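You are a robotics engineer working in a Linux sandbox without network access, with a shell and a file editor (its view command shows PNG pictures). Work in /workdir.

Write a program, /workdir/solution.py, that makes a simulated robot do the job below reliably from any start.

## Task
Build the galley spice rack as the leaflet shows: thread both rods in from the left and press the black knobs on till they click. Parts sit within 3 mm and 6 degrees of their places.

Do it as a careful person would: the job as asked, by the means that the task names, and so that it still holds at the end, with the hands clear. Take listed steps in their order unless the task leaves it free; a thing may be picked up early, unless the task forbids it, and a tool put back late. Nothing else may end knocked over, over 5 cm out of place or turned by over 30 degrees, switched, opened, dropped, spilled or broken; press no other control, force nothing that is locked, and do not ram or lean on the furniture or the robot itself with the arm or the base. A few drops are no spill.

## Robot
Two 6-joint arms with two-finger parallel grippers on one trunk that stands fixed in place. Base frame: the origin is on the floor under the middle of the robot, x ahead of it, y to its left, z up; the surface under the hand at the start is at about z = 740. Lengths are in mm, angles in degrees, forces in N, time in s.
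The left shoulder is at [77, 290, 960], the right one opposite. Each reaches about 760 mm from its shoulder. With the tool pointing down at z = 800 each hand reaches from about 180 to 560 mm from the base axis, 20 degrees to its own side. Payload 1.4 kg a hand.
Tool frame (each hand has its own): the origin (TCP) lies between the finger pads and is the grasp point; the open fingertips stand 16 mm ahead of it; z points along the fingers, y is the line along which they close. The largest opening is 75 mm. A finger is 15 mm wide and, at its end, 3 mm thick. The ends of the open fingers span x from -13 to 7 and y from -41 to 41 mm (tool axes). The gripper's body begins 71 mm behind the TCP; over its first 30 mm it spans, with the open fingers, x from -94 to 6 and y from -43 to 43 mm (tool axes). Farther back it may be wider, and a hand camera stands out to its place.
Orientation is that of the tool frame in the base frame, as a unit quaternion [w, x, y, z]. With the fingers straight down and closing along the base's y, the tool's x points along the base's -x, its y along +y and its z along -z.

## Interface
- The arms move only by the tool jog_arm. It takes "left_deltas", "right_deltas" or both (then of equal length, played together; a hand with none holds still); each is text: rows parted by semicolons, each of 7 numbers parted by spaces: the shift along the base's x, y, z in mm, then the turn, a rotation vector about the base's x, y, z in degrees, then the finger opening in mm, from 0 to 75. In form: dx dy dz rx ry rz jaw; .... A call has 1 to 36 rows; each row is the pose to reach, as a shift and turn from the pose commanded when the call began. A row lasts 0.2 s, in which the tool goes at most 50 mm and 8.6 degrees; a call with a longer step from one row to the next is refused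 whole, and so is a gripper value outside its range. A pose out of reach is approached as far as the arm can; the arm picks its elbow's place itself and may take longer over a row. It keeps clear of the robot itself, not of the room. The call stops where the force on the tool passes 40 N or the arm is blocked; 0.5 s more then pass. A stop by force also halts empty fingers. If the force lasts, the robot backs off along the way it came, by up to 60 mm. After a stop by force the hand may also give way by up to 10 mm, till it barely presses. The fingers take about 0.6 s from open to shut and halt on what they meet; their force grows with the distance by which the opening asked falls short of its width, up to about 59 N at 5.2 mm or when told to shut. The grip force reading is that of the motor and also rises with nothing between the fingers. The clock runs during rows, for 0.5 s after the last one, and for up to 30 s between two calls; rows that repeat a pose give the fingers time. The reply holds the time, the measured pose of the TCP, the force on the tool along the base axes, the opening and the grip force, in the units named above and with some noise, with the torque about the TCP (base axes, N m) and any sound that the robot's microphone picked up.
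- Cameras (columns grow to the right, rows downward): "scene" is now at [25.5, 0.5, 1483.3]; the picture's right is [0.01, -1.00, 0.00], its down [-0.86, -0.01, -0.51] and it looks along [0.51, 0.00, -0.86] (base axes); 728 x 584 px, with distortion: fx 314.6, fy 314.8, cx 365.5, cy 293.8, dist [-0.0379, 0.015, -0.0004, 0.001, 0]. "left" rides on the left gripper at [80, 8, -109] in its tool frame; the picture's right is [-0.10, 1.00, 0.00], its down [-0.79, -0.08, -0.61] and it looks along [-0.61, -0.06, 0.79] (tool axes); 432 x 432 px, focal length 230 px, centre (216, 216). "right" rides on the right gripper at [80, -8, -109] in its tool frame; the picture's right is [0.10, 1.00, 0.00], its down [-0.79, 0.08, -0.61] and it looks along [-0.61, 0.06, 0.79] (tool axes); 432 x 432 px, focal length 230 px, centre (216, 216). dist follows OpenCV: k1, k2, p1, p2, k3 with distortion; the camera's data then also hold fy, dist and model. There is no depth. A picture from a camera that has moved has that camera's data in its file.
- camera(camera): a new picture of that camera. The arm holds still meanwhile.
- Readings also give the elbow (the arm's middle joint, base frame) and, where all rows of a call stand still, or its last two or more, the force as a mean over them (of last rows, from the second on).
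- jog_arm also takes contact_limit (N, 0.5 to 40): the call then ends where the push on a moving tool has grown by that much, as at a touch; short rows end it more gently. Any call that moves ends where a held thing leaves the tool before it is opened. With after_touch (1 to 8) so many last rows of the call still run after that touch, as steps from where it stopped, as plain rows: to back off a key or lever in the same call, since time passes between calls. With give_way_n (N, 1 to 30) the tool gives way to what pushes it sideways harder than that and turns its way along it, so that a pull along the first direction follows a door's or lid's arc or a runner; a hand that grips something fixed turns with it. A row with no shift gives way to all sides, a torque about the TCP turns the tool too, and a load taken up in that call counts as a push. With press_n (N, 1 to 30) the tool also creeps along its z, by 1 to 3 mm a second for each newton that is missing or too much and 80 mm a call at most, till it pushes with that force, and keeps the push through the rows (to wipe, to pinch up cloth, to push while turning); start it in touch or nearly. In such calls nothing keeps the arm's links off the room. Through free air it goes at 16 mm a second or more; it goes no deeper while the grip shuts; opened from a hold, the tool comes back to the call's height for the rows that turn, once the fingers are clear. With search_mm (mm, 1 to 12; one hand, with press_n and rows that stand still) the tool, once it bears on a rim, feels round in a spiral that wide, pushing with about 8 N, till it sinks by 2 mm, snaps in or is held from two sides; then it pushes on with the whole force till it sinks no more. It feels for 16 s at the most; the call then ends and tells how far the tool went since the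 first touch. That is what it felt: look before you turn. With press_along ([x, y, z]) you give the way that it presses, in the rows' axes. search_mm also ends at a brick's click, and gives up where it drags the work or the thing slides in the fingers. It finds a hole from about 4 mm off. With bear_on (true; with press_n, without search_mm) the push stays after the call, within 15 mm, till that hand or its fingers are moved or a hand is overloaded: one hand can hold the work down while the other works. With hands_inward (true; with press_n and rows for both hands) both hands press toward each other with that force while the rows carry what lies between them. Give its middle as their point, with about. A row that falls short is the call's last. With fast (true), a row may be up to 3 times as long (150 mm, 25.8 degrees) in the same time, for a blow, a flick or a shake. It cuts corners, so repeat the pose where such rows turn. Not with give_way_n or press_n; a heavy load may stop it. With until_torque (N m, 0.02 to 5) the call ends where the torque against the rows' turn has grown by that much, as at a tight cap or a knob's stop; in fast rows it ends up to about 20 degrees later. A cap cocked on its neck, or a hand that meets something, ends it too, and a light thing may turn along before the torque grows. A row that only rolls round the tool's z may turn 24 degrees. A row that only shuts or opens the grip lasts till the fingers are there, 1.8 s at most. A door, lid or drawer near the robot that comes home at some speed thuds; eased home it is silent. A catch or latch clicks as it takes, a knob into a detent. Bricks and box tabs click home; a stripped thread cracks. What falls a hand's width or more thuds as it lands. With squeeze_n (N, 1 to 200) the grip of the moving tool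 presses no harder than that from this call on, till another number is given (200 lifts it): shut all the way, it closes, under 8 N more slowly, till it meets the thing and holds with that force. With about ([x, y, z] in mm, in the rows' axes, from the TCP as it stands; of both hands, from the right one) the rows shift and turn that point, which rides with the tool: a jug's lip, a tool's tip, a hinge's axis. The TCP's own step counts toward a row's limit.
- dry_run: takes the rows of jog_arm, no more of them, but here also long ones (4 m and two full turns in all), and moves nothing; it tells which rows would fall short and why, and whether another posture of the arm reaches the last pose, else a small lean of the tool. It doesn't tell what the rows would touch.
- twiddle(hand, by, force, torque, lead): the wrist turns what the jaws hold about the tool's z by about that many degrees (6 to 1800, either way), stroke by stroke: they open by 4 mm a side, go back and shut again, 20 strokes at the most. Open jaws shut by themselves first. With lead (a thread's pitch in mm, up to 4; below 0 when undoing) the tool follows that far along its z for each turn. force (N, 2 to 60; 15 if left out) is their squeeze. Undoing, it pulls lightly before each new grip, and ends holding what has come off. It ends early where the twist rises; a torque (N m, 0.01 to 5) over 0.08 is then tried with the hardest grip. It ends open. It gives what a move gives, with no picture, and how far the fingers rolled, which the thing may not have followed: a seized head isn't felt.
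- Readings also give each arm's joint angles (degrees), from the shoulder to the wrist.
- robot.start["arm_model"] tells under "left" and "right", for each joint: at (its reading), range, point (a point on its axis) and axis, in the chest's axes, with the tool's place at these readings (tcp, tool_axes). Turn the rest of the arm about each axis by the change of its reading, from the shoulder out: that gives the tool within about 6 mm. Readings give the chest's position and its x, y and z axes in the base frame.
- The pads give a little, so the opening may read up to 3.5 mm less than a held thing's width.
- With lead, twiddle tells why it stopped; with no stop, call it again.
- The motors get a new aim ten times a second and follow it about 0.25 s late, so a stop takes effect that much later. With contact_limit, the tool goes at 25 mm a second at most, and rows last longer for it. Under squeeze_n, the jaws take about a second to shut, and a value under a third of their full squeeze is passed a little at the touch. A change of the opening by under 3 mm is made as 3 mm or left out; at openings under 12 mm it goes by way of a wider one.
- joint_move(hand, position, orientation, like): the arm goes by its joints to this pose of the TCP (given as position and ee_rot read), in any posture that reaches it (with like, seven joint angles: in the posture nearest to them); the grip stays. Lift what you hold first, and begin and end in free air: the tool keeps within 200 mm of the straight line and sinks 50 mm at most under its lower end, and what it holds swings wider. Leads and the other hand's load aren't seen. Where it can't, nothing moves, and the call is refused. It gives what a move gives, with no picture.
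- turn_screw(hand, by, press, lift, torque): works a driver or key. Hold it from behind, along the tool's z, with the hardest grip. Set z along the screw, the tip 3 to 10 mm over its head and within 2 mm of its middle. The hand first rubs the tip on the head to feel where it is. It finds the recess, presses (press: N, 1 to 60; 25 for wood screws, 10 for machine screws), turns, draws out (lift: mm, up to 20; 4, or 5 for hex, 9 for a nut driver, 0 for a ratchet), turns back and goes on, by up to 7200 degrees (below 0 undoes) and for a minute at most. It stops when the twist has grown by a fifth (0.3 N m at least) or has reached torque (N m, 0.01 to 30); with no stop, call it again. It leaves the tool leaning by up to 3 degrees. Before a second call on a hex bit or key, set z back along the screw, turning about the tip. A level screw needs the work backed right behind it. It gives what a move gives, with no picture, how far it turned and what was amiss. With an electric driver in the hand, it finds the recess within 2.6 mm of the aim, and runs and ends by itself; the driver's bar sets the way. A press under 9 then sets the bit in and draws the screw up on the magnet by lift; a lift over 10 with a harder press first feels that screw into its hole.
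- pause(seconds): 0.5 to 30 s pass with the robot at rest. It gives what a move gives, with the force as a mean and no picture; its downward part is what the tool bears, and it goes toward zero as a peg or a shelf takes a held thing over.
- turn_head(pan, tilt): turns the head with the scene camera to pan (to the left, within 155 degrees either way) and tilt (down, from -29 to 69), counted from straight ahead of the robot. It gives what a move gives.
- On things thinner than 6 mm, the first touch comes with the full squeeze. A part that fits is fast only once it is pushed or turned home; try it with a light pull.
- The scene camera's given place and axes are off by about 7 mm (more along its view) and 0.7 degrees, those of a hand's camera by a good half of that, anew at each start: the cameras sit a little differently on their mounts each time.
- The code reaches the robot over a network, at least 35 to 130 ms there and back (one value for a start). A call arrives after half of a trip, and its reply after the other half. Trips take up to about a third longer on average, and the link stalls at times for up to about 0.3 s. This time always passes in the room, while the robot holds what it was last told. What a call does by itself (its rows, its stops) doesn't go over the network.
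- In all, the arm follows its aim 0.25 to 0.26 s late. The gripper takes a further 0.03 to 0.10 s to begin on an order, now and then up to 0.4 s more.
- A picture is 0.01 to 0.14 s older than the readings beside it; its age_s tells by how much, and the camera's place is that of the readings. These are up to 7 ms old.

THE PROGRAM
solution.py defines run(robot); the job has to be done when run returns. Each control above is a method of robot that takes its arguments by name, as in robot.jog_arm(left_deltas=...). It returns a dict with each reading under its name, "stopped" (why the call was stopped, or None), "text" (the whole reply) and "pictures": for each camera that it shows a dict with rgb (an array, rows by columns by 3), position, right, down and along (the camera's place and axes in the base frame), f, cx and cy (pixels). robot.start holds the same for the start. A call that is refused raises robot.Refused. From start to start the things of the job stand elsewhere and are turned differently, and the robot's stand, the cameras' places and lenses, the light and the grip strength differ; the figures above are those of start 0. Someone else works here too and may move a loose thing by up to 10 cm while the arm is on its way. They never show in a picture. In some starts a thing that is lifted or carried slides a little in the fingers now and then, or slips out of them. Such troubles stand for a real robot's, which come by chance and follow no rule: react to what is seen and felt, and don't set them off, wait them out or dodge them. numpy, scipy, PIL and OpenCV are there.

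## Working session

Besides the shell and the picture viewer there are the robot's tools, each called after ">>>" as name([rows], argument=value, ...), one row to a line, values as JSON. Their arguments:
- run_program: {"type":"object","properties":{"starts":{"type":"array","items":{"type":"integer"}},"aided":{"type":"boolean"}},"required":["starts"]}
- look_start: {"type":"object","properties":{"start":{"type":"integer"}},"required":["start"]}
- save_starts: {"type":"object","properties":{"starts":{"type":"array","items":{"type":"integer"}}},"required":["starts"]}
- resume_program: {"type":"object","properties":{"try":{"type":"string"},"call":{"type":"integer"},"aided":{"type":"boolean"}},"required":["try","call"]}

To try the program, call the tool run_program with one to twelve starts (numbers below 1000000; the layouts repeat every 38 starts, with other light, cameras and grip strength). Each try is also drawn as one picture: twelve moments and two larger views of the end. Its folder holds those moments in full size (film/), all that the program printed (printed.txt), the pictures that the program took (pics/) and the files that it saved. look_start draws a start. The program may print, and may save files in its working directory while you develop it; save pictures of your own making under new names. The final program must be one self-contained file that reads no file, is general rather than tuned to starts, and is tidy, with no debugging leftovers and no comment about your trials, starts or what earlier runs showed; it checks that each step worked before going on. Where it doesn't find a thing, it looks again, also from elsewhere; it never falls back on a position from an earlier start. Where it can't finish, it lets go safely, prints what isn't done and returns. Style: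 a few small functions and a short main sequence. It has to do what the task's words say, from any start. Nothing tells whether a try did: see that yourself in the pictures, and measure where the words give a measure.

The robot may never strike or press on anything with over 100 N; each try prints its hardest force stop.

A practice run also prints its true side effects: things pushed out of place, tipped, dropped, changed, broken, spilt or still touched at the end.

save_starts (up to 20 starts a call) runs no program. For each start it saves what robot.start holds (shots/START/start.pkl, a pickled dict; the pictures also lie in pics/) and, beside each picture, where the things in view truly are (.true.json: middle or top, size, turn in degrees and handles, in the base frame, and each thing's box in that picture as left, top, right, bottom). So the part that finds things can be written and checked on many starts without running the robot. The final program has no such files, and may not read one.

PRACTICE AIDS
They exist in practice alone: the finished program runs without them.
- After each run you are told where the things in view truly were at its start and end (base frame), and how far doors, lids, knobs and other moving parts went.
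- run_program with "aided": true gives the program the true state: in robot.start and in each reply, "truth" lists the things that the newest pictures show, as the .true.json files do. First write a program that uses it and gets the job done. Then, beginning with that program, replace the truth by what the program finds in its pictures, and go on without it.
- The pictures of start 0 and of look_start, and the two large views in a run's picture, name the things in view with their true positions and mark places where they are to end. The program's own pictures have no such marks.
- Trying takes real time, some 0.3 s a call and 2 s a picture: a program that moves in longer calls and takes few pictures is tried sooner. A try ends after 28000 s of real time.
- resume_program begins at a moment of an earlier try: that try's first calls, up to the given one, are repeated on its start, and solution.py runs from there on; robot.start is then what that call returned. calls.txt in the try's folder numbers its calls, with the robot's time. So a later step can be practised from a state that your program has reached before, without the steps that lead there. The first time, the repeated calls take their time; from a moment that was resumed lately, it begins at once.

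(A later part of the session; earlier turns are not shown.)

```bash
cd /workdir; cat src/g_hand.py src/h_survey.py
```

```text
# ---------------------------------------------------------------- keeping clear

def distances(points, shape):
    """For each point how far it is from a shape at least; below 0 inside."""
    return np.min([(points @ planes[:, :3].T + planes[:, 3]).max(1) for planes, _ in shape.blocks], 0)


def separation(movers, things, enough=40.0):
    """The least distance between two lists of placed shapes, up to what is enough."""
    least = enough
    for (a, A), (b, B) in itertools.product(movers, things):
        relative = inv(B) @ A
        corners = carry(relative, a.corners)
        if np.maximum(corners.min(0) - b.high, b.low - corners.max(0)).max() < least:
            least = min(least, max(min(distances(carry(relative, a.probes), b).min(),
                                       distances(carry(inv(relative), b.probes), a).min()), -99))
    return least


def line(A, B, step):
    """Poses from A (left out) to B, at most this many mm and half as many degrees apart."""
    way = gap(A, B)
    n = int(max(np.linalg.norm(way[:3]), 2 * np.linalg.norm(way[3:])) / step) + 1
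    return [moved(A, way * k / n) for k in range(1, n + 1)]


def sweep(a, b, step):
    n = int(np.abs(b - a).max() / step) + 1
    return [a + (b - a) * k / n for k in range(1, n + 1)]


def grown_path(start, goal, clear):
    """Grows trees of clear joint angles from both ends until they meet."""
    def grow(tree, target):
        path = min(tree, key=lambda path: np.linalg.norm((path[-1] - target) * [1, 1, 1, 0.7, 0.6, 0.3]))
        for q in itertools.takewhile(clear, sweep(path[-1], target, 3)):
            tree.append(path := path + [q])
        return path
    trees = [[start]], [[goal]]
    for k in range(160):
        target = np.clip((start, goal)[k % 2] + RANDOM.normal([0, -15, -5, 10, 0, 0], 30), LOWEST + 2, HIGHEST - 2)
        first = grow(trees[k % 2], target)
        second = grow(trees[1 - k % 2], first[-1])
        if np.allclose(first[-1], second[-1]):
            return (first + second[::-1])[::1 - 2 * (k % 2)][1:]


# ---------------------------------------------------------------- moving an arm

STIFFNESS = np.array([80, 80, 80, 10, 10, 10]) * np.pi / 180
FRICTION = np.array([0.25, 0.2, 1.0, 1.0, 0.9, 0.75])
LOAD_FRICTION = np.array([0, 0.13, 0, 0, 0, 0])
SAG = np.array([0, -0.25, -0.25, 0, 0, 0])
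GUARD = 20
CLOSE = np.array([0.05, 0.05, 0.08, 0.1, 0.1, 0.15])


def drive(paths, speed=1.0):
    """Commands lists of motor angles, one list for each hand. False if the robot stopped on the way."""
    hands, rows = list(paths), []
    last = [hand.aim for hand in hands]
    for angles in zip(*paths.values()):
        ways = [gap(T, chain(hand.side, q)[-1]) for hand, q, T in zip(hands, angles, last)]
        n = int(max(max(np.linalg.norm(w[:3]) / 48, np.linalg.norm(w[3:]) / 8.3) for w in ways) / speed) + 1
        rows += [[moved(T, w * k / n) for T, w in zip(last, ways)] for k in range(1, n + 1)]
        last = rows[-1]
    while rows:
        n = -(-len(rows) // -(-len(rows) // 36))
        while any(np.linalg.norm(gap(hand.aim, T)[3:]) > 170 for row in rows[:n] for hand, T in zip(hands, row)):
            n -= 1
        texts = collections.ChainMap(*[hand.deltas([row[k] for row in rows[:n]]) for k, hand in enumerate(hands)])
        reply = hands[0].robot.jog_arm(**texts)
        for hand in (hands[0], hands[0].other):
            hand.take(reply)
        if reply["stopped"] or "out of reach" in reply["text"]:
            for hand in hands:
                hand.rebase(1.0)
            return False
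        for hand, T in zip(hands, rows[n - 1]):
            hand.aim = T
        rows = rows[n:]
    return True


class Hand(Linkage):
    """An arm with its gripper and camera. All poses that it is given are true ones."""

    def __init__(self, robot, world, name):
        super().__init__(world, SIDES[name])
        self.robot, self.world, self.name = robot, world, name
        self.other, self.load, self.force = None, None, np.zeros(3)
        self.gripper = world.add("gripper", None, np.eye(4), [0.3, 0.15, 0.3, 0.1, 0.1, 0.1], self)
        self.take(robot.start)
        self.aim, self.wish, self.jaw = self.reading, self.q, self.width
        self.friction, self.sense, self.doubt = FRICTION, np.zeros(6), np.tile(np.eye(2) * 0.2 ** 2, (6, 1, 1))
        shot = robot.start["pictures"][name]
        mount = inv(self.reading) @ frame(shot["right"], shot["down"], shot["along"], shot["position"])
        self.camera = Body(world, "camera", CAMERA, nudge(step_of(mount)), [3, 3, 6, 0.45, 0.45, 0.45], self)
        self.tint = table_tint(shot["rgb"])
        self.picture = Picture(shot, self.tint)

    def take(self, reply):
        w, *v = reply[self.name + "_ee_rot"]
        self.reading = shift(reply[self.name + "_position"])
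        self.reading[:3, :3] = Rotation.from_quat([*v, w]).as_matrix()
        self.width, self.reply = reply[self.name + "_gripper_width"], reply
        self.gripper.shape = gripper_shape(round(self.width))
        self.turn_to(joints_for(self.side, self.reading))

    def rebase(self, doubt):
        """Notes that the robot now commands about the pose that it has reached."""
        self.aim, self.wish, self.force = self.reading, self.q, np.zeros(3)
        self.doubt[:, 0, 0] += doubt ** 2

    def angles(self, T):
        q = self.motors(T)
        if q is None:
            raise Trouble(f"a pose is beyond the {self.name} arm's reach")
        return q

    def frames_at(self, q):
        return self.footing @ chain(self.side, q + self.zeros + self.give * self.torques)

    @property
    def goal(self):
        """The true pose that was last aimed at."""
        return self.frames_at(self.wish)[-1] @ self.slop

    def links(self, frames, jaw=None):
        return [(gripper_shape(round(self.width if jaw is None else jaw)), frames[6]),
                (CAMERA, frames[6] @ self.camera.local), (WRIST, frames[3]), (FOREARM, frames[2])]

    def parts(self, q, jaw=None, load=True):
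        frames = self.frames_at(q)
        held = self.world.family(self.load) if load and self.load else []
        return self.links(frames, jaw) + [(body.shape, frames[6] @ inv(self.pose) @ body.pose) for body in held]

    def apart(self, q, enough, other_q=None):
        """How far the two arms are from each other: truly, and by their motors, which the robot's own guard goes by."""
        other, other_q = self.other, self.other.q if other_q is None else other_q
        by_motors = separation(self.links(chain(self.side, q)), other.links(chain(other.side, other_q)), enough)
        return separation(self.parts(q, load=False), other.parts(other_q, load=False), by_motors)

    def obstacles(self, ignore=()):
        return self.world.fixtures + [(body.shape, body.pose) for body in self.world.known()
                                      if body not in ignore and not body.rides_on(self) and body.name != "gripper"]

    @contextlib.contextmanager
    def imagined(self, T):
        """For a while the belief has the tool at this pose."""
        real, self.q = self.q, self.angles(T)
        self.correct(0)
        yield
        self.q = real
        self.correct(0)

    def room(self, q, things, enough, jaw=None, load=True):
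        """How far the arm is from things, and by its motors from the robot's body."""
        by_motors = separation(self.links(chain(self.side, q), jaw), ROBOT, enough + GUARD) - GUARD
        return separation(self.parts(q, jaw, load), things, by_motors)

    def clearance(self, T, things, jaw=None, margin=3):
        """How far the arm would be from the things at this pose; far below 0 if it is out of reach."""
        return self.room(self.motors(T, False), things, 40, jaw) if self.leeway(T) > margin else -99

    def routes(self, goal):
        """Ways through joint space that keep clear of everything."""
        things, start = self.obstacles() + self.other.parts(self.other.q, load=False), self.wish

        def room(q):
            return np.array([self.room(q, things, 23), self.apart(q, 46)])
        ends = [(q, room(q)) for q in (start, goal)]

        def clear(q):
            return (room(q) > np.min([(22, 45)] + [near - 2 + 0.6 * np.abs(q - end).max() for end, near in ends], 0)).all()
        neutral = np.array([0, -10, 0, 70, 0, 0])
        lifts = [lambda q: q, lambda q: q + [0, -4, -6, 10, 0, 0], lambda q: q + [0, -10, -10, 20, 0, 0],
                 lambda q: q + (neutral - q) * [0, 0.5, 0.5, 0.5, 0, 0], lambda q: q + (neutral - q) * [0, 1, 1, 1, 1, 0]]
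        vias = [[lifts[i](start), lifts[j](goal)] for i, j in sorted(itertools.product(range(5), repeat=2), key=sum)]
        for via in vias:
            stops = [start, *np.clip(via, LOWEST + 2, HIGHEST - 2), goal]
            path = [q for a, b in zip(stops, stops[1:]) if (a != b).any() for q in sweep(a, b, 3)]
            if all(clear(path[k]) for k in RANDOM.permutation(len(path))):
                yield path or [goal]
        yield from filter(None, (grown_path(start, goal, clear) for _ in range(2)))

    def permitted(self, path):
        """Whether the robot's own guard lets the arm follow these motor angles."""
        poses = [chain(self.side, q)[-1] for q in path[::-(len(path) // 24 + 1)][::-1]]
        return "fall short" not in self.robot.dry_run(**self.deltas(poses))["text"]

    def deltas(self, poses):
        rows = np.array([gap(self.aim, T) for T in poses])
        for last, row in zip(rows, rows[1:]):
            if np.linalg.norm(row[3:] - last[3:]) > 180:
                row[3:] -= 360 * unit(row[3:])
        return {self.name + "_deltas": ";".join(" ".join(f"{v:.3f}" for v in (*row, self.jaw)) for row in rows)}

    def lead(self, sense):
        """How far the commands must be ahead of the joints to move them this way (-1, 0 or 1 each) against friction."""
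        return SAG + sense * (self.friction + LOAD_FRICTION * np.abs(self.torques))

    def commands(self, path, rest=3):
        """What to command so that the joints follow a path. Joints that need not move are left to their friction."""
        path = np.array([self.q, *path])
        senses = np.sign(np.diff(path, axis=0)) * (np.abs(path - self.q).max(0) > CLOSE)
        self.wish, self.sense = path[-1], senses[-1]
        return [q + self.lead(sense) for q, sense in zip([*path, *[path[-1]] * rest], [senses[0], *senses, *[senses[-1]] * rest])]

    def learn(self, start, noise):
        """Where the joints came to rest tells of their friction and of the pose that the robot really commands."""
        went = np.where(self.sense != 0, self.sense, np.sign(self.q - start) * (np.abs(self.q - start) > 0.2))
        surprise = self.wish - self.q + self.lead(self.sense) - self.lead(went)
        H = np.c_[-np.abs(went), went]
        self.doubt = self.doubt + np.diag([0.16, 0.025]) ** 2
        PH = np.einsum("jab,jb->ja", self.doubt, H)
        gain = PH / ((PH * H).sum(1) + noise ** 2)[:, None]
        self.doubt = self.doubt - gain[:, :, None] * PH[:, None]
        offset, friction = gain.T * surprise
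        self.friction = np.clip(self.friction + friction, FRICTION - 0.45, FRICTION + 0.35)
        self.aim = moved(self.aim, gap(self.reading, chain(self.side, self.q + offset)[-1]))

    def run(self, path, speed=1.0, noise=0.12):
        """Follows motor angles through free air."""
        start, self.force = self.q, np.zeros(3)
        if not drive({self: self.commands(path)}, speed):
            raise Trouble(f"the {self.name} arm was stopped on its way")
        self.learn(start, noise)

    def travel(self, T, jaw=None):
        """Goes to a pose through free air."""
        self.jaw = self.jaw if jaw is None else jaw
        path = next(filter(self.permitted, itertools.islice(self.routes(self.angles(T)), 6)), None)
        if path is None:
            raise NoWay(f"the {self.name} arm finds no clear way")
        self.run(path[::-2][::-1], 0.6 if self.load else 0.9, 0.3)

    def glide(self, T, step=8.0):
        """Goes along a straight line through free air."""
        self.run([self.angles(P) for P in line(self.pose, T, step)])

    def poise(self, T, point=(0, 0, 0), within=(0.6, 0.6, 0.8), axes=np.eye(4)):
        """Makes small moves until a point that rides on the tool is where it should be, along the axes of a frame."""
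        for attempt in range(9):
            miss = (carry(T, point) - carry(self.pose, point)) @ axes[:3, :3]
            if np.linalg.norm(miss / within) < 1 + attempt / 10 and np.linalg.norm(gap(self.pose, T)[3:]) < 0.7:
                break
            self.glide(T)
        LOG.append(('poise', attempt, miss))

    def pushing(self, stages, point, step):
        """Commands for straight moves to (pose, force) stages; the force acts at a point that rides on the tool."""
        path, forces, last, force = [], [], self.pose @ shift(point), self.force
        for T, goal in stages:
            poses = line(last, T @ shift(point), step)
            poses += poses[-1:] * int(np.linalg.norm(goal - force) / 4 + 2 - len(poses))
            path += [self.angles(P @ shift(-np.array(point))) for P in poses]
            forces += list(np.linspace(force, goal, len(poses) + 1)[1:])
            last, force = poses[-1], goal
        give = self.joint_levers(last[:3, 3]) * 0.18 / np.pi / STIFFNESS[:, None]
        forces, self.force = [self.force] + forces + [force] * 3, force
        return [q + give @ f for q, f in zip(self.commands(path), forces)]

    def push(self, *stages, point=np.zeros(3), step=1.5):
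        """Goes slowly through stages in which it may touch something. Tells how far the point stays from its goal."""
        drive({self: self.pushing(stages, point, step)})
        miss = carry(stages[-1][0], point) - carry(self.pose, point)
        LOG.append(('say', 'push', miss))
        return miss

    def creep(self, T, step=2.0):
        return self.push((T, np.zeros(3)), step=step)

    def relax(self):
        """Takes away whatever push the arm still has."""
        self.wish, self.force = self.q, np.zeros(3)
        drive({self: [self.q + SAG] * 3})

    def grip(self, jaw):
        """Opens or shuts the fingers and tells the opening."""
        if self.jaw < self.width - 2 < jaw:
            self.relax()
            self.doubt[:, 0, 0] += 0.3 ** 2
        self.jaw = jaw
        drive({self: [joints_for(self.side, self.aim)] * 3})
        return self.width

    def hold(self, part, grip):
        """Notes that the fingers have shut on a part, which now lies flat and midway between them."""
        G = grip.pose @ nudge(step_of(inv(part.pose @ grip.taken) @ self.pose) * [1, 0, 1, 0, 1, 0])
        part.put(inv(G), [1.2, 0.25, 1.2, 0.4, 1.5, 0.4], self, G)
        self.load, self.hold_grip = part, grip

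    def look(self):
        """Takes a picture. Tells for each body in view whether it is where it was thought to be."""
        self.picture = Picture(self.robot.camera(camera=self.name)["pictures"][self.name], self.tint)
        bodies = [body for body in self.world.known() if body.name != "gripper"]
        self.world.screens = self.other.parts(self.other.q)[1:4]
        if self.width > 70 and not self.load:
            self.world.check(self.picture, self.camera, [self.gripper], FLOOR * 2)
        return self.world.observe(self.picture, self.camera, bodies)

    def vantages(self, target, ranges, aside):
        """Clear poses from which the camera has a point in the free part of its picture, off its middle by up to aside."""
        things, mount = self.obstacles(), self.camera.local
        for k in range(4000):
            T = hand_down([0, 0, 0], *RANDOM.uniform([-140, -35, -50], [140, 60, 50]))
            sight = (T @ mount)[:3, :3] @ unit([0, -0.45, 1] + RANDOM.uniform(-1, 1, 3) * [aside, aside / 2, 0])
            T[:3, 3] = target - sight * (RANDOM.uniform(*ranges) + k / 50) - T[:3, :3] @ mount[:3, 3]
            if sight[2] < -0.3 and self.leeway(T) > 6 and self.apart(self.angles(T), 66) > 65 and self.clearance(T, things) > 25:
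                yield T


# ---------------------------------------------------------------- finding the things

def slab(*ranges):
    return Shape("").box(*ranges).done(), np.eye(4)


def leaflets(foot):
    """They stand behind the parts and lean back."""
    return Shape("").box((0, 300), (-900, 900), (0, 300)).done(), shift(foot, 0, TABLE) @ turn(0, 24, 0)


BENCH = slab((100, 1000), (-900, 900), (600, TABLE))
ROBOT = [slab((-200, 150), (-460, 460), (850, 892)), slab((-100, 70), (-70, 70), (850, 1600))]


def around(centre, radius):
    return lambda spots: np.linalg.norm(spots[:, :2] - centre[:2], axis=1) < radius


def rests(shape):
    """The ways in which a thing lies on the bench."""
    return [standing(0, 0, 0, TABLE - shape.low[2])]


class Workshop:
    """The robot's two hands and the things of the job."""

    def __init__(self, robot):
        self.world = world = World()
        self.left, self.right = self.hands = [Hand(robot, world, name) for name in SIDES]
        self.left.other, self.right.other = self.right, self.left
        world.fixtures = [slab((100, 1000), (-900, 900), (600, 850)), leaflets(630), *ROBOT]
        self.base = world.add("base", BASE)
        self.holders = [world.add(*named) for named in (("upright holder", UPRIGHT_HOLDER),
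                                                        ("board holder", BOARD_HOLDER), ("rod rest", ROD_REST))]
        self.uprights = [world.add("upright", UPRIGHT, shift(x, 7, 23), [0.7, 0.7, 0.3, 0.4, 1, 0.7], self.holders[0])
                         for x in (-52, 0, 52)]
        self.board = world.add("back board", BOARD, shift(0, 0, 6), [1.5, 0.7, 0.3, 1.5, 0.2, 0.5], self.holders[1])
        self.rods = [world.add("rod", ROD, shift(0, y, 21), [3, 0.7, 0.3, 0, 0.2, 0.4], self.holders[2]) for y in (-24, 24)]
        self.knobs = [world.add("knob", KNOB) for _ in range(2)]
        self.site, self.fitted = None, []

    def things(self):
        return [body for body in self.world.known() if body.name != "gripper"]


def park(hand):
    hand.travel(hand_down([240, 370 * hand.side, 1010]), jaw=None if hand.load else 75)


def view(hand, target, ranges, merit, among=12, aside=0.15):
    """Goes to the best of some vantage points and looks."""
    poses = list(itertools.islice(hand.vantages(np.asarray(target, float), ranges, aside), among))
    for T in sorted(poses, key=merit, reverse=True)[:3]:
        with contextlib.suppress(NoWay):
            hand.travel(T)
            return hand.look()
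    raise NoWay(f"the {hand.name} camera can't get a view")


def steepness(hand, target):
    return lambda T: unit((T @ hand.camera.local)[:3, 3] - target)[2]


def novelty(hand, body):
    """How unsure the camera's place would be at a pose."""
    def merit(T):
        with hand.imagined(T):
            return np.diag(hand.world.spread(hand.camera, body)) @ [1, 1, 1, 9, 9, 9]
    return merit


def find(hand, body, centre, radius, yaws=range(0, 360, 12)):
    """Searches the bench round a point, from one place after another, and confirms the find from a second place."""
    for attempt in range(7):
        aside = turn(0, 0, 120 * attempt)[:3, 0] * radius * (0.5 if attempt > 1 else 0)
        target = np.r_[centre[:2], TABLE + 20] + aside
        view(hand, target, (260, 340) if body.shape is KNOB else (330, 420), steepness(hand, target))
        if hand.world.search(hand.picture, hand.camera, body, rests(body.shape), yaws, around(centre, radius)):
            eye = unit(hand.camera.pose[:3, 3] - body.middle)
            if view(hand, body.middle, (230, 330), lambda T: -abs(unit((T @ hand.camera.local)[:3, 3] - body.middle) @ eye - 0.88)).get(body):
                return
            body.found = False
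    raise Trouble(f"the {body.name} was not found")


def calibrate(hand, body):
    """Looks at a body from all sorts of postures, which brings out the arm's errors."""
    for _ in range(5):
        view(hand, body.middle, (240, 380), novelty(hand, body))


def fence(shop):
    """Marks as out of bounds the leaflets behind the job's things and the other job's parts to their left."""
    x, y, _ = np.vstack([carry(body.pose, body.shape.corners) for body in shop.things()]).max(0)
    shop.world.fixtures = [BENCH, leaflets(x + 10), slab((390, 900), (max(y + 5, 200), 900), (600, TABLE + 52)), *ROBOT]


def survey(shop):
    left, right = shop.hands
    for hand in shop.hands:
        park(hand)
    find(right, shop.base, np.array([390, -50]), 260)
    calibrate(right, shop.base)
    find(right, shop.holders[2], np.array([620, -190]), 230, range(-150, -29, 12))
    for knob in shop.knobs:
        find(right, knob, np.array([440, -240]), 250, range(0, 180, 20))
    park(right)
    calibrate(left, shop.base)
    find(left, shop.holders[0], np.array([420, 160]), 230)
    find(left, shop.holders[1], np.array([600, 120]), 240, range(-180, 0, 12))
    park(left)
    fence(shop)


def find_again(shop, body):
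    """Searches for a thing round the place where it was last known."""
    centre, body.found = body.middle, False
    hand = max(shop.hands, key=lambda hand: centre[1] * hand.side - 1000 * bool(hand.load))
    park(hand.other)
    shop.world.fixtures.append(slab(*[(c - 220, c + 220) for c in centre[:2]], (600, TABLE + 110)))
    try:
        find(hand, body, centre, 170)
    finally:
        fence(shop)


def approach(hand, body, G, before, jaw):
    """Brings the tool to just before a pose G on a body, correcting by sight on the way."""
    far = moved(np.eye(4), step_of(before) * 2)
    hand.travel(far @ body.pose @ G, jaw)
    for offset in (far, before):
        if not hand.look().get(body):
            raise Lost(body)
        hand.poise(before @ body.pose @ G, within=(1.5, 1.5, 2) if offset is far else (0.7, 0.7, 1.5))
```

```bash
cd /workdir; cat src/i_base.py src/j_plan.py src/k_take.py
```

```text
# ---------------------------------------------------------------- sliding the base to where both hands can work on it

GRID = np.arange(240, 661, 10), np.arange(-340, 261, 10), np.arange(-180, 180, 7.5)


def site_leeway(shop, site, takes):
    """The joints' least leeway over the moves that the building will take, with the base at this place."""
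    left, right = shop.hands
    needs = [left.leeway(site @ hand_down([x, -28, 50], 0, 10)) for x in (-335, -120)]
    needs += [right.leeway(site @ hand_down([150, -28, 46], 180, 35))]
    for k, x in enumerate(SLOTS):
        above = site @ hand_down([x, 0, 125], 90, 15)
        needs.append(max(left.leeway(above), min(right.leeway(above), takes[k])))
    return min(needs)


def sliding_way(shop):
    """The best way over the bench, as rows of x, y and yaw, from where the base lies to a good site."""
    points = np.vstack([carry(body.pose, body.shape.probes)[:, :2] for body in shop.things() if body is not shop.base])
    points = np.unique(np.round(points / 6), axis=0) * 6
    x, y, yaw = np.meshgrid(*GRID, indexing="ij")
    room = np.zeros(x.shape)
    for k, angle in enumerate(GRID[2]):
        offsets = (points - np.stack([x[..., k], y[..., k]], -1)[:, :, None]) @ turn(0, 0, angle)[:2, :2]
        room[..., k] = (np.abs(offsets) - BASE.high[:2]).max(-1).min(-1)
    toll = 1 + (np.clip(35 - room, 0, None) / 8) ** 3 + np.clip(270 - x, 0, None) / 8
    cost = np.full(x.shape, np.inf)
    takes = sorted(max(shop.right.leeway(u.pose @ hand_down([0, 0, 110], 90, p)) for p in (0, 15, 30)) for u in shop.uprights)
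    for cell in map(tuple, np.argwhere((x >= 260) & (x <= 350) & (y % 20 == 0) & (np.abs(yaw + 90) < 25) & (room > 5))):
        strain = np.clip(24 - site_leeway(shop, standing(x[cell], y[cell], yaw[cell]), takes), 0, None)
        cost[cell] = 10 * toll[cell] + strain ** 2 + (abs(x[cell] - 280) + abs(y[cell]) / 2 + abs(yaw[cell] + 90)) * 0.5
    for _ in range(120):
        cost = np.minimum(cost, toll + minimum_filter(cost, 3, mode=("nearest", "nearest", "wrap")))
    here = [*shop.base.pose[:2, 3], heading(shop.base.pose)]
    cell = tuple(np.abs(axis - value).argmin() for axis, value in zip(GRID, here))
    way, steps = [cell], sorted(itertools.product((-1, 0, 1), repeat=3), key=np.linalg.norm)
    while True:
        near = [(*np.clip(np.add(cell, step)[:2], 0, np.subtract(x.shape[:2], 1)), (cell[2] + step[2]) % x.shape[2]) for step in steps]
        best = min(near, key=lambda c: round(cost[c], 1))
        if not cost[best] + toll[cell] < cost[cell] + 0.2:
            break
        way.append(cell := best)
    way = np.array([here] + [(x[c], y[c], yaw[c]) for c in way[1:]])
    way[:, 2] = np.unwrap(way[:, 2], period=360)
    way[1:-1] = (way[:-2] + way[1:-1] + way[2:]) / 3
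    return way


def place_base(shop):
    """The base is wider than the gripper opens, so it is pinched between an end slot and that end, and slid along."""
    base = shop.base
    pinches = [hand_down([x, -6, 21], yaw, pitch) for pitch in (0, 20) for x in (-111.2, 111.2) for yaw in (90, -90)]
    for _ in range(7):
        poses = [standing(*row, TABLE + 4) for row in sliding_way(shop)]
        if len(poses) < 4:
            shop.site = poses[-1][:3, 3]
            return

        def reach(hand, G):
            things = hand.obstacles([base])
            if min(hand.clearance(shift(0, 0, z) @ base.pose @ G, things, 20, 6) for z in (0, 40)) < 1:
                return 0
            return len(list(itertools.takewhile(lambda P: hand.clearance(P @ G, things, 14, 6) > 4, poses)))
        count, hand, G = max(((reach(hand, G), hand, G) for G in pinches for hand in shop.hands), key=lambda c: c[0])
        LOG.append(('say', 'slide', len(poses), count, hand.name, G[:3, 3], show(poses[-1])))
        if count < 3:
            raise Trouble("the base can't be reached")
        approach(hand, base, G, shift(0, 0, 17), 19.5)
        if hand.creep(base.pose @ G)[2] > -5 and 9 < hand.grip(0) < 16:
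            base.attach(hand)
            hand.load = base
            hand.run([hand.angles(P @ G) for P in poses[:count]], 0.4)
            hand.creep(shift(0, 0, -4) @ hand.goal)
            hand.load = None
            base.attach(None)
            base.put(standing(*base.pose[:2, 3], heading(base.pose)), [3, 4, 0.1, 0.05, 0.05, 3])
        hand.grip(19)
        hand.creep(shift(0, 0, 45) @ hand.pose, 4)
        if not hand.look().get(base):
            raise Lost(base)
        park(hand)
    raise Trouble("the base could not be brought into place")


# ---------------------------------------------------------------- choosing how to hold a part

class Grip(collections.namedtuple("Grip", "pose lean width jaw cost fits")):
    """A tool pose in a part's frame. The tool may come with a lean; the part then turns as the fingers shut."""

    @property
    def taken(self):
        return self.pose @ turn(self.lean, 0, 0)

    def twins(self, shape):
        return [self._replace(pose=twin @ self.pose) for twin in TWINS[shape]]


def spins(n):
    return [turn(360 * k / n, 0, 0) for k in range(n)]


def upright_grips():
    return [Grip(hand_down([0, -6, 72], yaw, pitch), lean, 9, 28, abs(pitch - 10) / 8 + abs(lean), True)
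            for yaw in (90, -90) for pitch in (-25, -10, 0, 10, 20, 30, 40) for lean in (0, -7, 7)]


def board_grips():
    return [Grip(hand_down([x, 0, 74], 0, pitch), lean, 7, 30, abs(pitch - 10) / 8 + abs(lean) * 0.6 + abs(x) / 20, abs(x) < 80)
            for x in (-105, -70, -40, 40, 70, 105) for pitch in (-20, 0, 15, 30, 45, 60, 70) for lean in range(-20, 21, 5)]


def rod_grips():
    return [Grip(hand_down([x, 0, 0], yaw, pitch) @ shift(0, 0, -5), 0, 9.6, 26, abs(pitch - 10) / 8 + abs(x) / 30, x < -50)
            for x in (-92, -40, 0, 30, 48) for yaw in (0, 180) for pitch in range(-30, 46, 15)]


def knob_grips():
    return [Grip(hand_down([x, 0, 0], yaw, pitch) @ shift(2, 0, -back), 0, 19, 38, abs(abs(pitch) - 35) / 4 + back - 11 - x, True)
            for x in (-2, -6) for yaw in (0, 180) for pitch in range(-35, 36, 10) for back in (9, 11, 13)]


GRIPS = {UPRIGHT: upright_grips(), BOARD: board_grips(), ROD: rod_grips(), KNOB: knob_grips()}
TWINS = {UPRIGHT: [np.eye(4)], BOARD: [np.eye(4), turn(0, 0, 180)], ROD: spins(24), KNOB: spins(8)}
WAYS = {UPRIGHT: [(0, 0, 0), (0, 0, 35)], BOARD: [(0, 0, 0), (0, 0, 95)], ROD: [(-85, 0, 0), (-240, 0, 0)], KNOB: [(0, 0, 0), (-30, 0, 0)]}
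NO_WAY = -1000.0


def ease(hand, poses, jaw, things):
    """How well the empty hand can take these poses: far from its joints' limits and clear of things."""
    leeway = min(hand.leeway(T) for T in poses)
    room = hand.room(hand.motors(poses[0], False), things, 6, jaw, load=False) if leeway > 3 else 0
    return min(leeway, 22) + 2 * room if room > 1.5 else NO_WAY


def best_take(hand, part, grip, things):
    """The best of a grip's twins to take a part with, after its ease."""
    def rated(twin):
        T = part.pose @ twin.taken
        return ease(hand, [T, T @ shift(0, 0, -45), shift(0, 0, 35) @ T], grip.jaw, things) if T[2, 2] < 0 else NO_WAY
    return max(((rated(twin), twin) for twin in grip.twins(part.shape)), key=lambda c: c[0])


def best_fit(hand, shape, G, home, things):
    """The ease of the best of the like ways to bring a part home in this grip, and the part's pose for it."""
    def rated(P):
        poses = [home @ shift(way) @ inv(home) @ P @ G for way in WAYS[shape]]
        return ease(hand, poses, 20, things) if poses[0][2, 2] < 0 else NO_WAY
    return max(((rated(home @ twin), home @ twin) for twin in TWINS[shape]), key=lambda c: c[0])


def best_way(shop, part, home, fitters):
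    """The hand and the grip to take a part with: if possible one in which it can be brought home."""
    ways = []
    for hand in shop.hands:
        things, others = hand.obstacles(), hand.obstacles([part])
        for grip in GRIPS[part.shape]:
            taking, twin = best_take(hand, part, grip, things)
            fitting = NO_WAY
            if taking > 0 and grip.fits and hand in fitters:
                fitting = best_fit(hand, part.shape, grip.pose, home, others)[0]
            direct = min(taking, fitting) - grip.cost
            ways.append((max(direct, taking - grip.cost - 20 - 5 * grip.fits) + RANDOM.normal(0, 0.3), hand, twin))
    return max(ways, key=lambda way: way[0])


def hand_parts(hand, G, jaw):
    return [(gripper_shape(jaw), G), (CAMERA, G @ hand.camera.local)]


def meeting(giver, home):
    """A pose at which the giver can offer its part, and the grip with which the other hand takes it for fitting."""
    taker, part = giver.other, giver.load
    held, things = inv(part.local), taker.obstacles([part])
    grips = [twin for grip in GRIPS[part.shape]
             if grip.fits and not grip.lean and best_fit(taker, part.shape, grip.pose, home, things)[0] > 20
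             for twin in grip.twins(part.shape)]
    grips = [grip for grip in grips
             if separation(hand_parts(taker, grip.pose, grip.jaw), hand_parts(giver, held, grip.jaw), 20) > 18]
    offers = []
    for _ in range(4000 if grips else 0):
        grip = grips[RANDOM.integers(len(grips))]
        T = hand_down([0, 0, 0], *RANDOM.uniform([-140, -45, -60], [140, 80, 60]))
        T[:3, 3] = RANDOM.uniform([280, -130, 900], [460, 130, 1020]) - carry(T @ part.local, part.shape.middle)
        P = T @ part.local @ grip.pose
        leeway = giver.leeway(T)
        if leeway > 8:
            offers.append((min(leeway, taker.leeway(P), taker.leeway(P @ shift(0, 0, -70)), 25) - grip.cost, T, P, grip))
    best = (0, None, None)
    for score, T, P, grip in sorted(offers, key=lambda offer: -offer[0])[:40]:
        if score > 0:
            own, other = giver.parts(giver.angles(T)), taker.parts(taker.angles(P), grip.jaw)
            if separation(own + other, things, 30) > 25:
                best = max(best, (score + giver.apart(giver.angles(T), 60, taker.angles(P)) / 2 - 15, T, grip), key=lambda c: c[0])
    if best[1] is None:
        raise Trouble(f"the {part.name} can't be handed over")
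    return best[1:]


# ---------------------------------------------------------------- taking parts up

SLIPPED = np.array([2.5, 0, 2.5, 0, 3, 0])


def close_on(hand, part, grip):
    """Brings the open fingers round a part and shuts them."""
    for back in (80, 35, 0):
        T = part.pose @ grip.taken @ shift(0, 0, -back)
        if back == 80:
            hand.travel(T if hand.leeway(T) > 2 else T @ shift(0, 0, 35), grip.jaw)
        else:
            hand.glide(T, 5)
        if back and not hand.look().get(part):
            raise Lost(part)
    hand.poise(part.pose @ grip.taken, within=(1, 1, 1))
    if np.linalg.norm(gap(hand.pose, part.pose @ grip.taken)[:3]) > 4:
        raise Trouble(f"the fingers don't get round the {part.name}")
    if not grip.width - 3.5 < hand.grip(0) < grip.width + 1.5:
        hand.grip(grip.jaw)
        raise Trouble(f"the {part.name} is not between the fingers")
    hand.hold(part, grip)


def take(hand, part, grip):
    close_on(hand, part, grip)
    hand.creep(shift(0, 0, 32) @ hand.pose, 3)


def let_go(hand, jaw):
    """Opens the fingers and draws them back."""
    hand.grip(jaw)
    hand.load = None
    away = shift(15 * EZ - 40 * hand.pose[:3, 2]) @ hand.pose
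    hand.glide(away, 4)
    hand.poise(away, within=(4, 4, 4))


def set_down(hand):
    """Puts the held part on a free spot of the bench, where the right hand has it handy."""
    part, things = hand.load, hand.obstacles()
    G, others = inv(part.local), [thing for thing in things if thing is not BENCH]

    def merit(P):
        room = separation([(part.shape, P)], others, 90)
        return NO_WAY if room < 15 else room / 2 + ease(hand, [P @ G, shift(0, 0, 40) @ P @ G], hand.hold_grip.jaw, things)
    spots = [standing(x, y, yaw, 0) @ rests(part.shape)[0]
             for x in range(330, 451, 30) for y in range(-220, 221, 40) for yaw in (60, 80, 100)]
    spots = [max((P @ twin for twin in TWINS[part.shape]), key=lambda P: -(P @ G)[2, 2]) for P in spots]
    P = max(spots, key=lambda P: merit(P) - abs(P[1, 3] + 200) / 4)
    hand.travel(shift(0, 0, 40) @ P @ G)
    hand.poise(shift(0, 0, 6) @ P @ G, within=(3, 3, 1.5))
    hand.creep(shift(0, 0, -1) @ P @ G)
    part.put(P, [3, 3, 0.1, 0.05, 0.05, 3], axes=level_axes(P, part.shape.middle))
    part.found = True
    let_go(hand, hand.hold_grip.jaw)


def hand_over(giver, home):
    part, jaw = giver.load, giver.hold_grip.jaw
    T, grip = meeting(giver, home)
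    giver.travel(T)
    part.loosen(SLIPPED, inv(part.local))
    close_on(giver.other, part, grip)
    let_go(giver, jaw + 10)
    park(giver)


# ---------------------------------------------------------------- bringing a held part to its place

class Fitting:
    """A held part, or else the gripper itself, and its home on the rack.
    Offsets, tilts and forces are those of one of its points, in the rack's axes."""

    def __init__(self, hand, rack, home, point):
        self.hand, self.part = hand, hand.load or hand.gripper
        self.rack, self.home, self.point = rack, home, np.array(point, float)

    @property
    def place(self):
        return self.rack.pose @ shift(carry(self.home, self.point))

    @property
    def tip(self):
        return carry(self.part.local, self.point)

    @property
    def offset(self):
        return carry(inv(self.place) @ self.part.pose, self.point)

    def tool(self, offset, tilt=(0, 0, 0)):
        return self.place @ shift(offset) @ turn(tilt) @ inv(self.place) @ self.rack.pose @ self.home @ inv(self.part.local)

    def poise(self, offset, tilt=(0, 0, 0), within=(1, 1, 1)):
        self.hand.poise(self.tool(offset, tilt), self.tip, within, self.place)

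    def line_up(self, offset, within):
        """Poises at an offset until the hand's own camera agrees."""
        for _ in range(4):
            self.poise(offset, within=within)
            self.rack.loosen([0.5, 0.5, 0, 0, 0, 0.2])
            self.hand.look()
            if np.linalg.norm((self.offset - offset) / within) < 1.4:
                return

    def push(self, *stages, step=1.5):
        """Each stage is an offset, a tilt and a force. Tells the offset that was reached."""
        self.hand.push(*[(self.tool(offset, tilt), self.place[:3, :3] @ force) for offset, tilt, force in stages],
                       point=self.tip, step=step)
        LOG.append(('say', 'at', self.offset.round(1), rotvec(inv(self.rack.pose @ self.home) @ self.part.pose).round(1)))
        return self.offset

    def make_room(self, offset):
        """Parks the other hand if it would be in the way at this offset."""
        if self.hand.apart(self.hand.angles(self.tool(offset)), 56) < 55:
            park(self.hand.other)

    def doubt(self, spread, weights):
        """How unsure the offset is, weighted along the rack's axes."""
        J = np.linalg.solve(twists(shift(self.place[:3, 3]) @ turn(rotvec(self.rack.pose))), twists(self.part.pose))
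        return np.sqrt(np.diag(J @ spread @ J.T) @ weights)

    def left_after(self, eye, T, target, spread):
        """The spread that would be left after a look from a pose."""
        world, noise = eye.world, np.diag(FLOOR ** 2)
        with eye.imagined(T):
            for body in (self.part, target):
                seen = View(eye.picture, eye.camera.pose, body.pose, *world.scene([body]))
                A = np.linalg.solve(twists(self.part.pose), twists(body.pose))
                noise = noise + A @ np.linalg.inv(seen.across.T @ (seen.across * seen.weight[:, None]) + np.eye(6) * 1e-3) @ A.T
        return spread - spread @ np.linalg.solve(spread + noise, spread)

    def watch(self, target, weights, enough):
        """The other hand's camera measures where the part is against its target, from as many places as it takes."""
        eye, world = self.hand.other, self.hand.world
        self.part.loosen(SLIPPED, inv(self.part.local))
        self.hand.look()
        for count in range(4):
            world.screens = self.hand.parts(self.hand.q)[1:4]
            spread = world.spread(target, self.part)
            LOG.append(('say', 'doubt', self.doubt(spread, weights)))
            if self.doubt(spread, weights) < enough:
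                return
            eye.jaw = 75
            seen = view(eye, carry(self.part.pose, self.point), (160, 290),
                        lambda T: -self.doubt(self.left_after(eye, T, target, spread), weights), 25, 0.6)
            if not seen.get(target) and seen.get(target) is not None:
                raise Lost(target)
            if not seen.get(self.part):
                self.part.loosen(SLIPPED * 2, inv(self.part.local))
        if not seen.get(self.part):
            raise Trouble(f"the {self.part.name} is not in the fingers as it should be")
```

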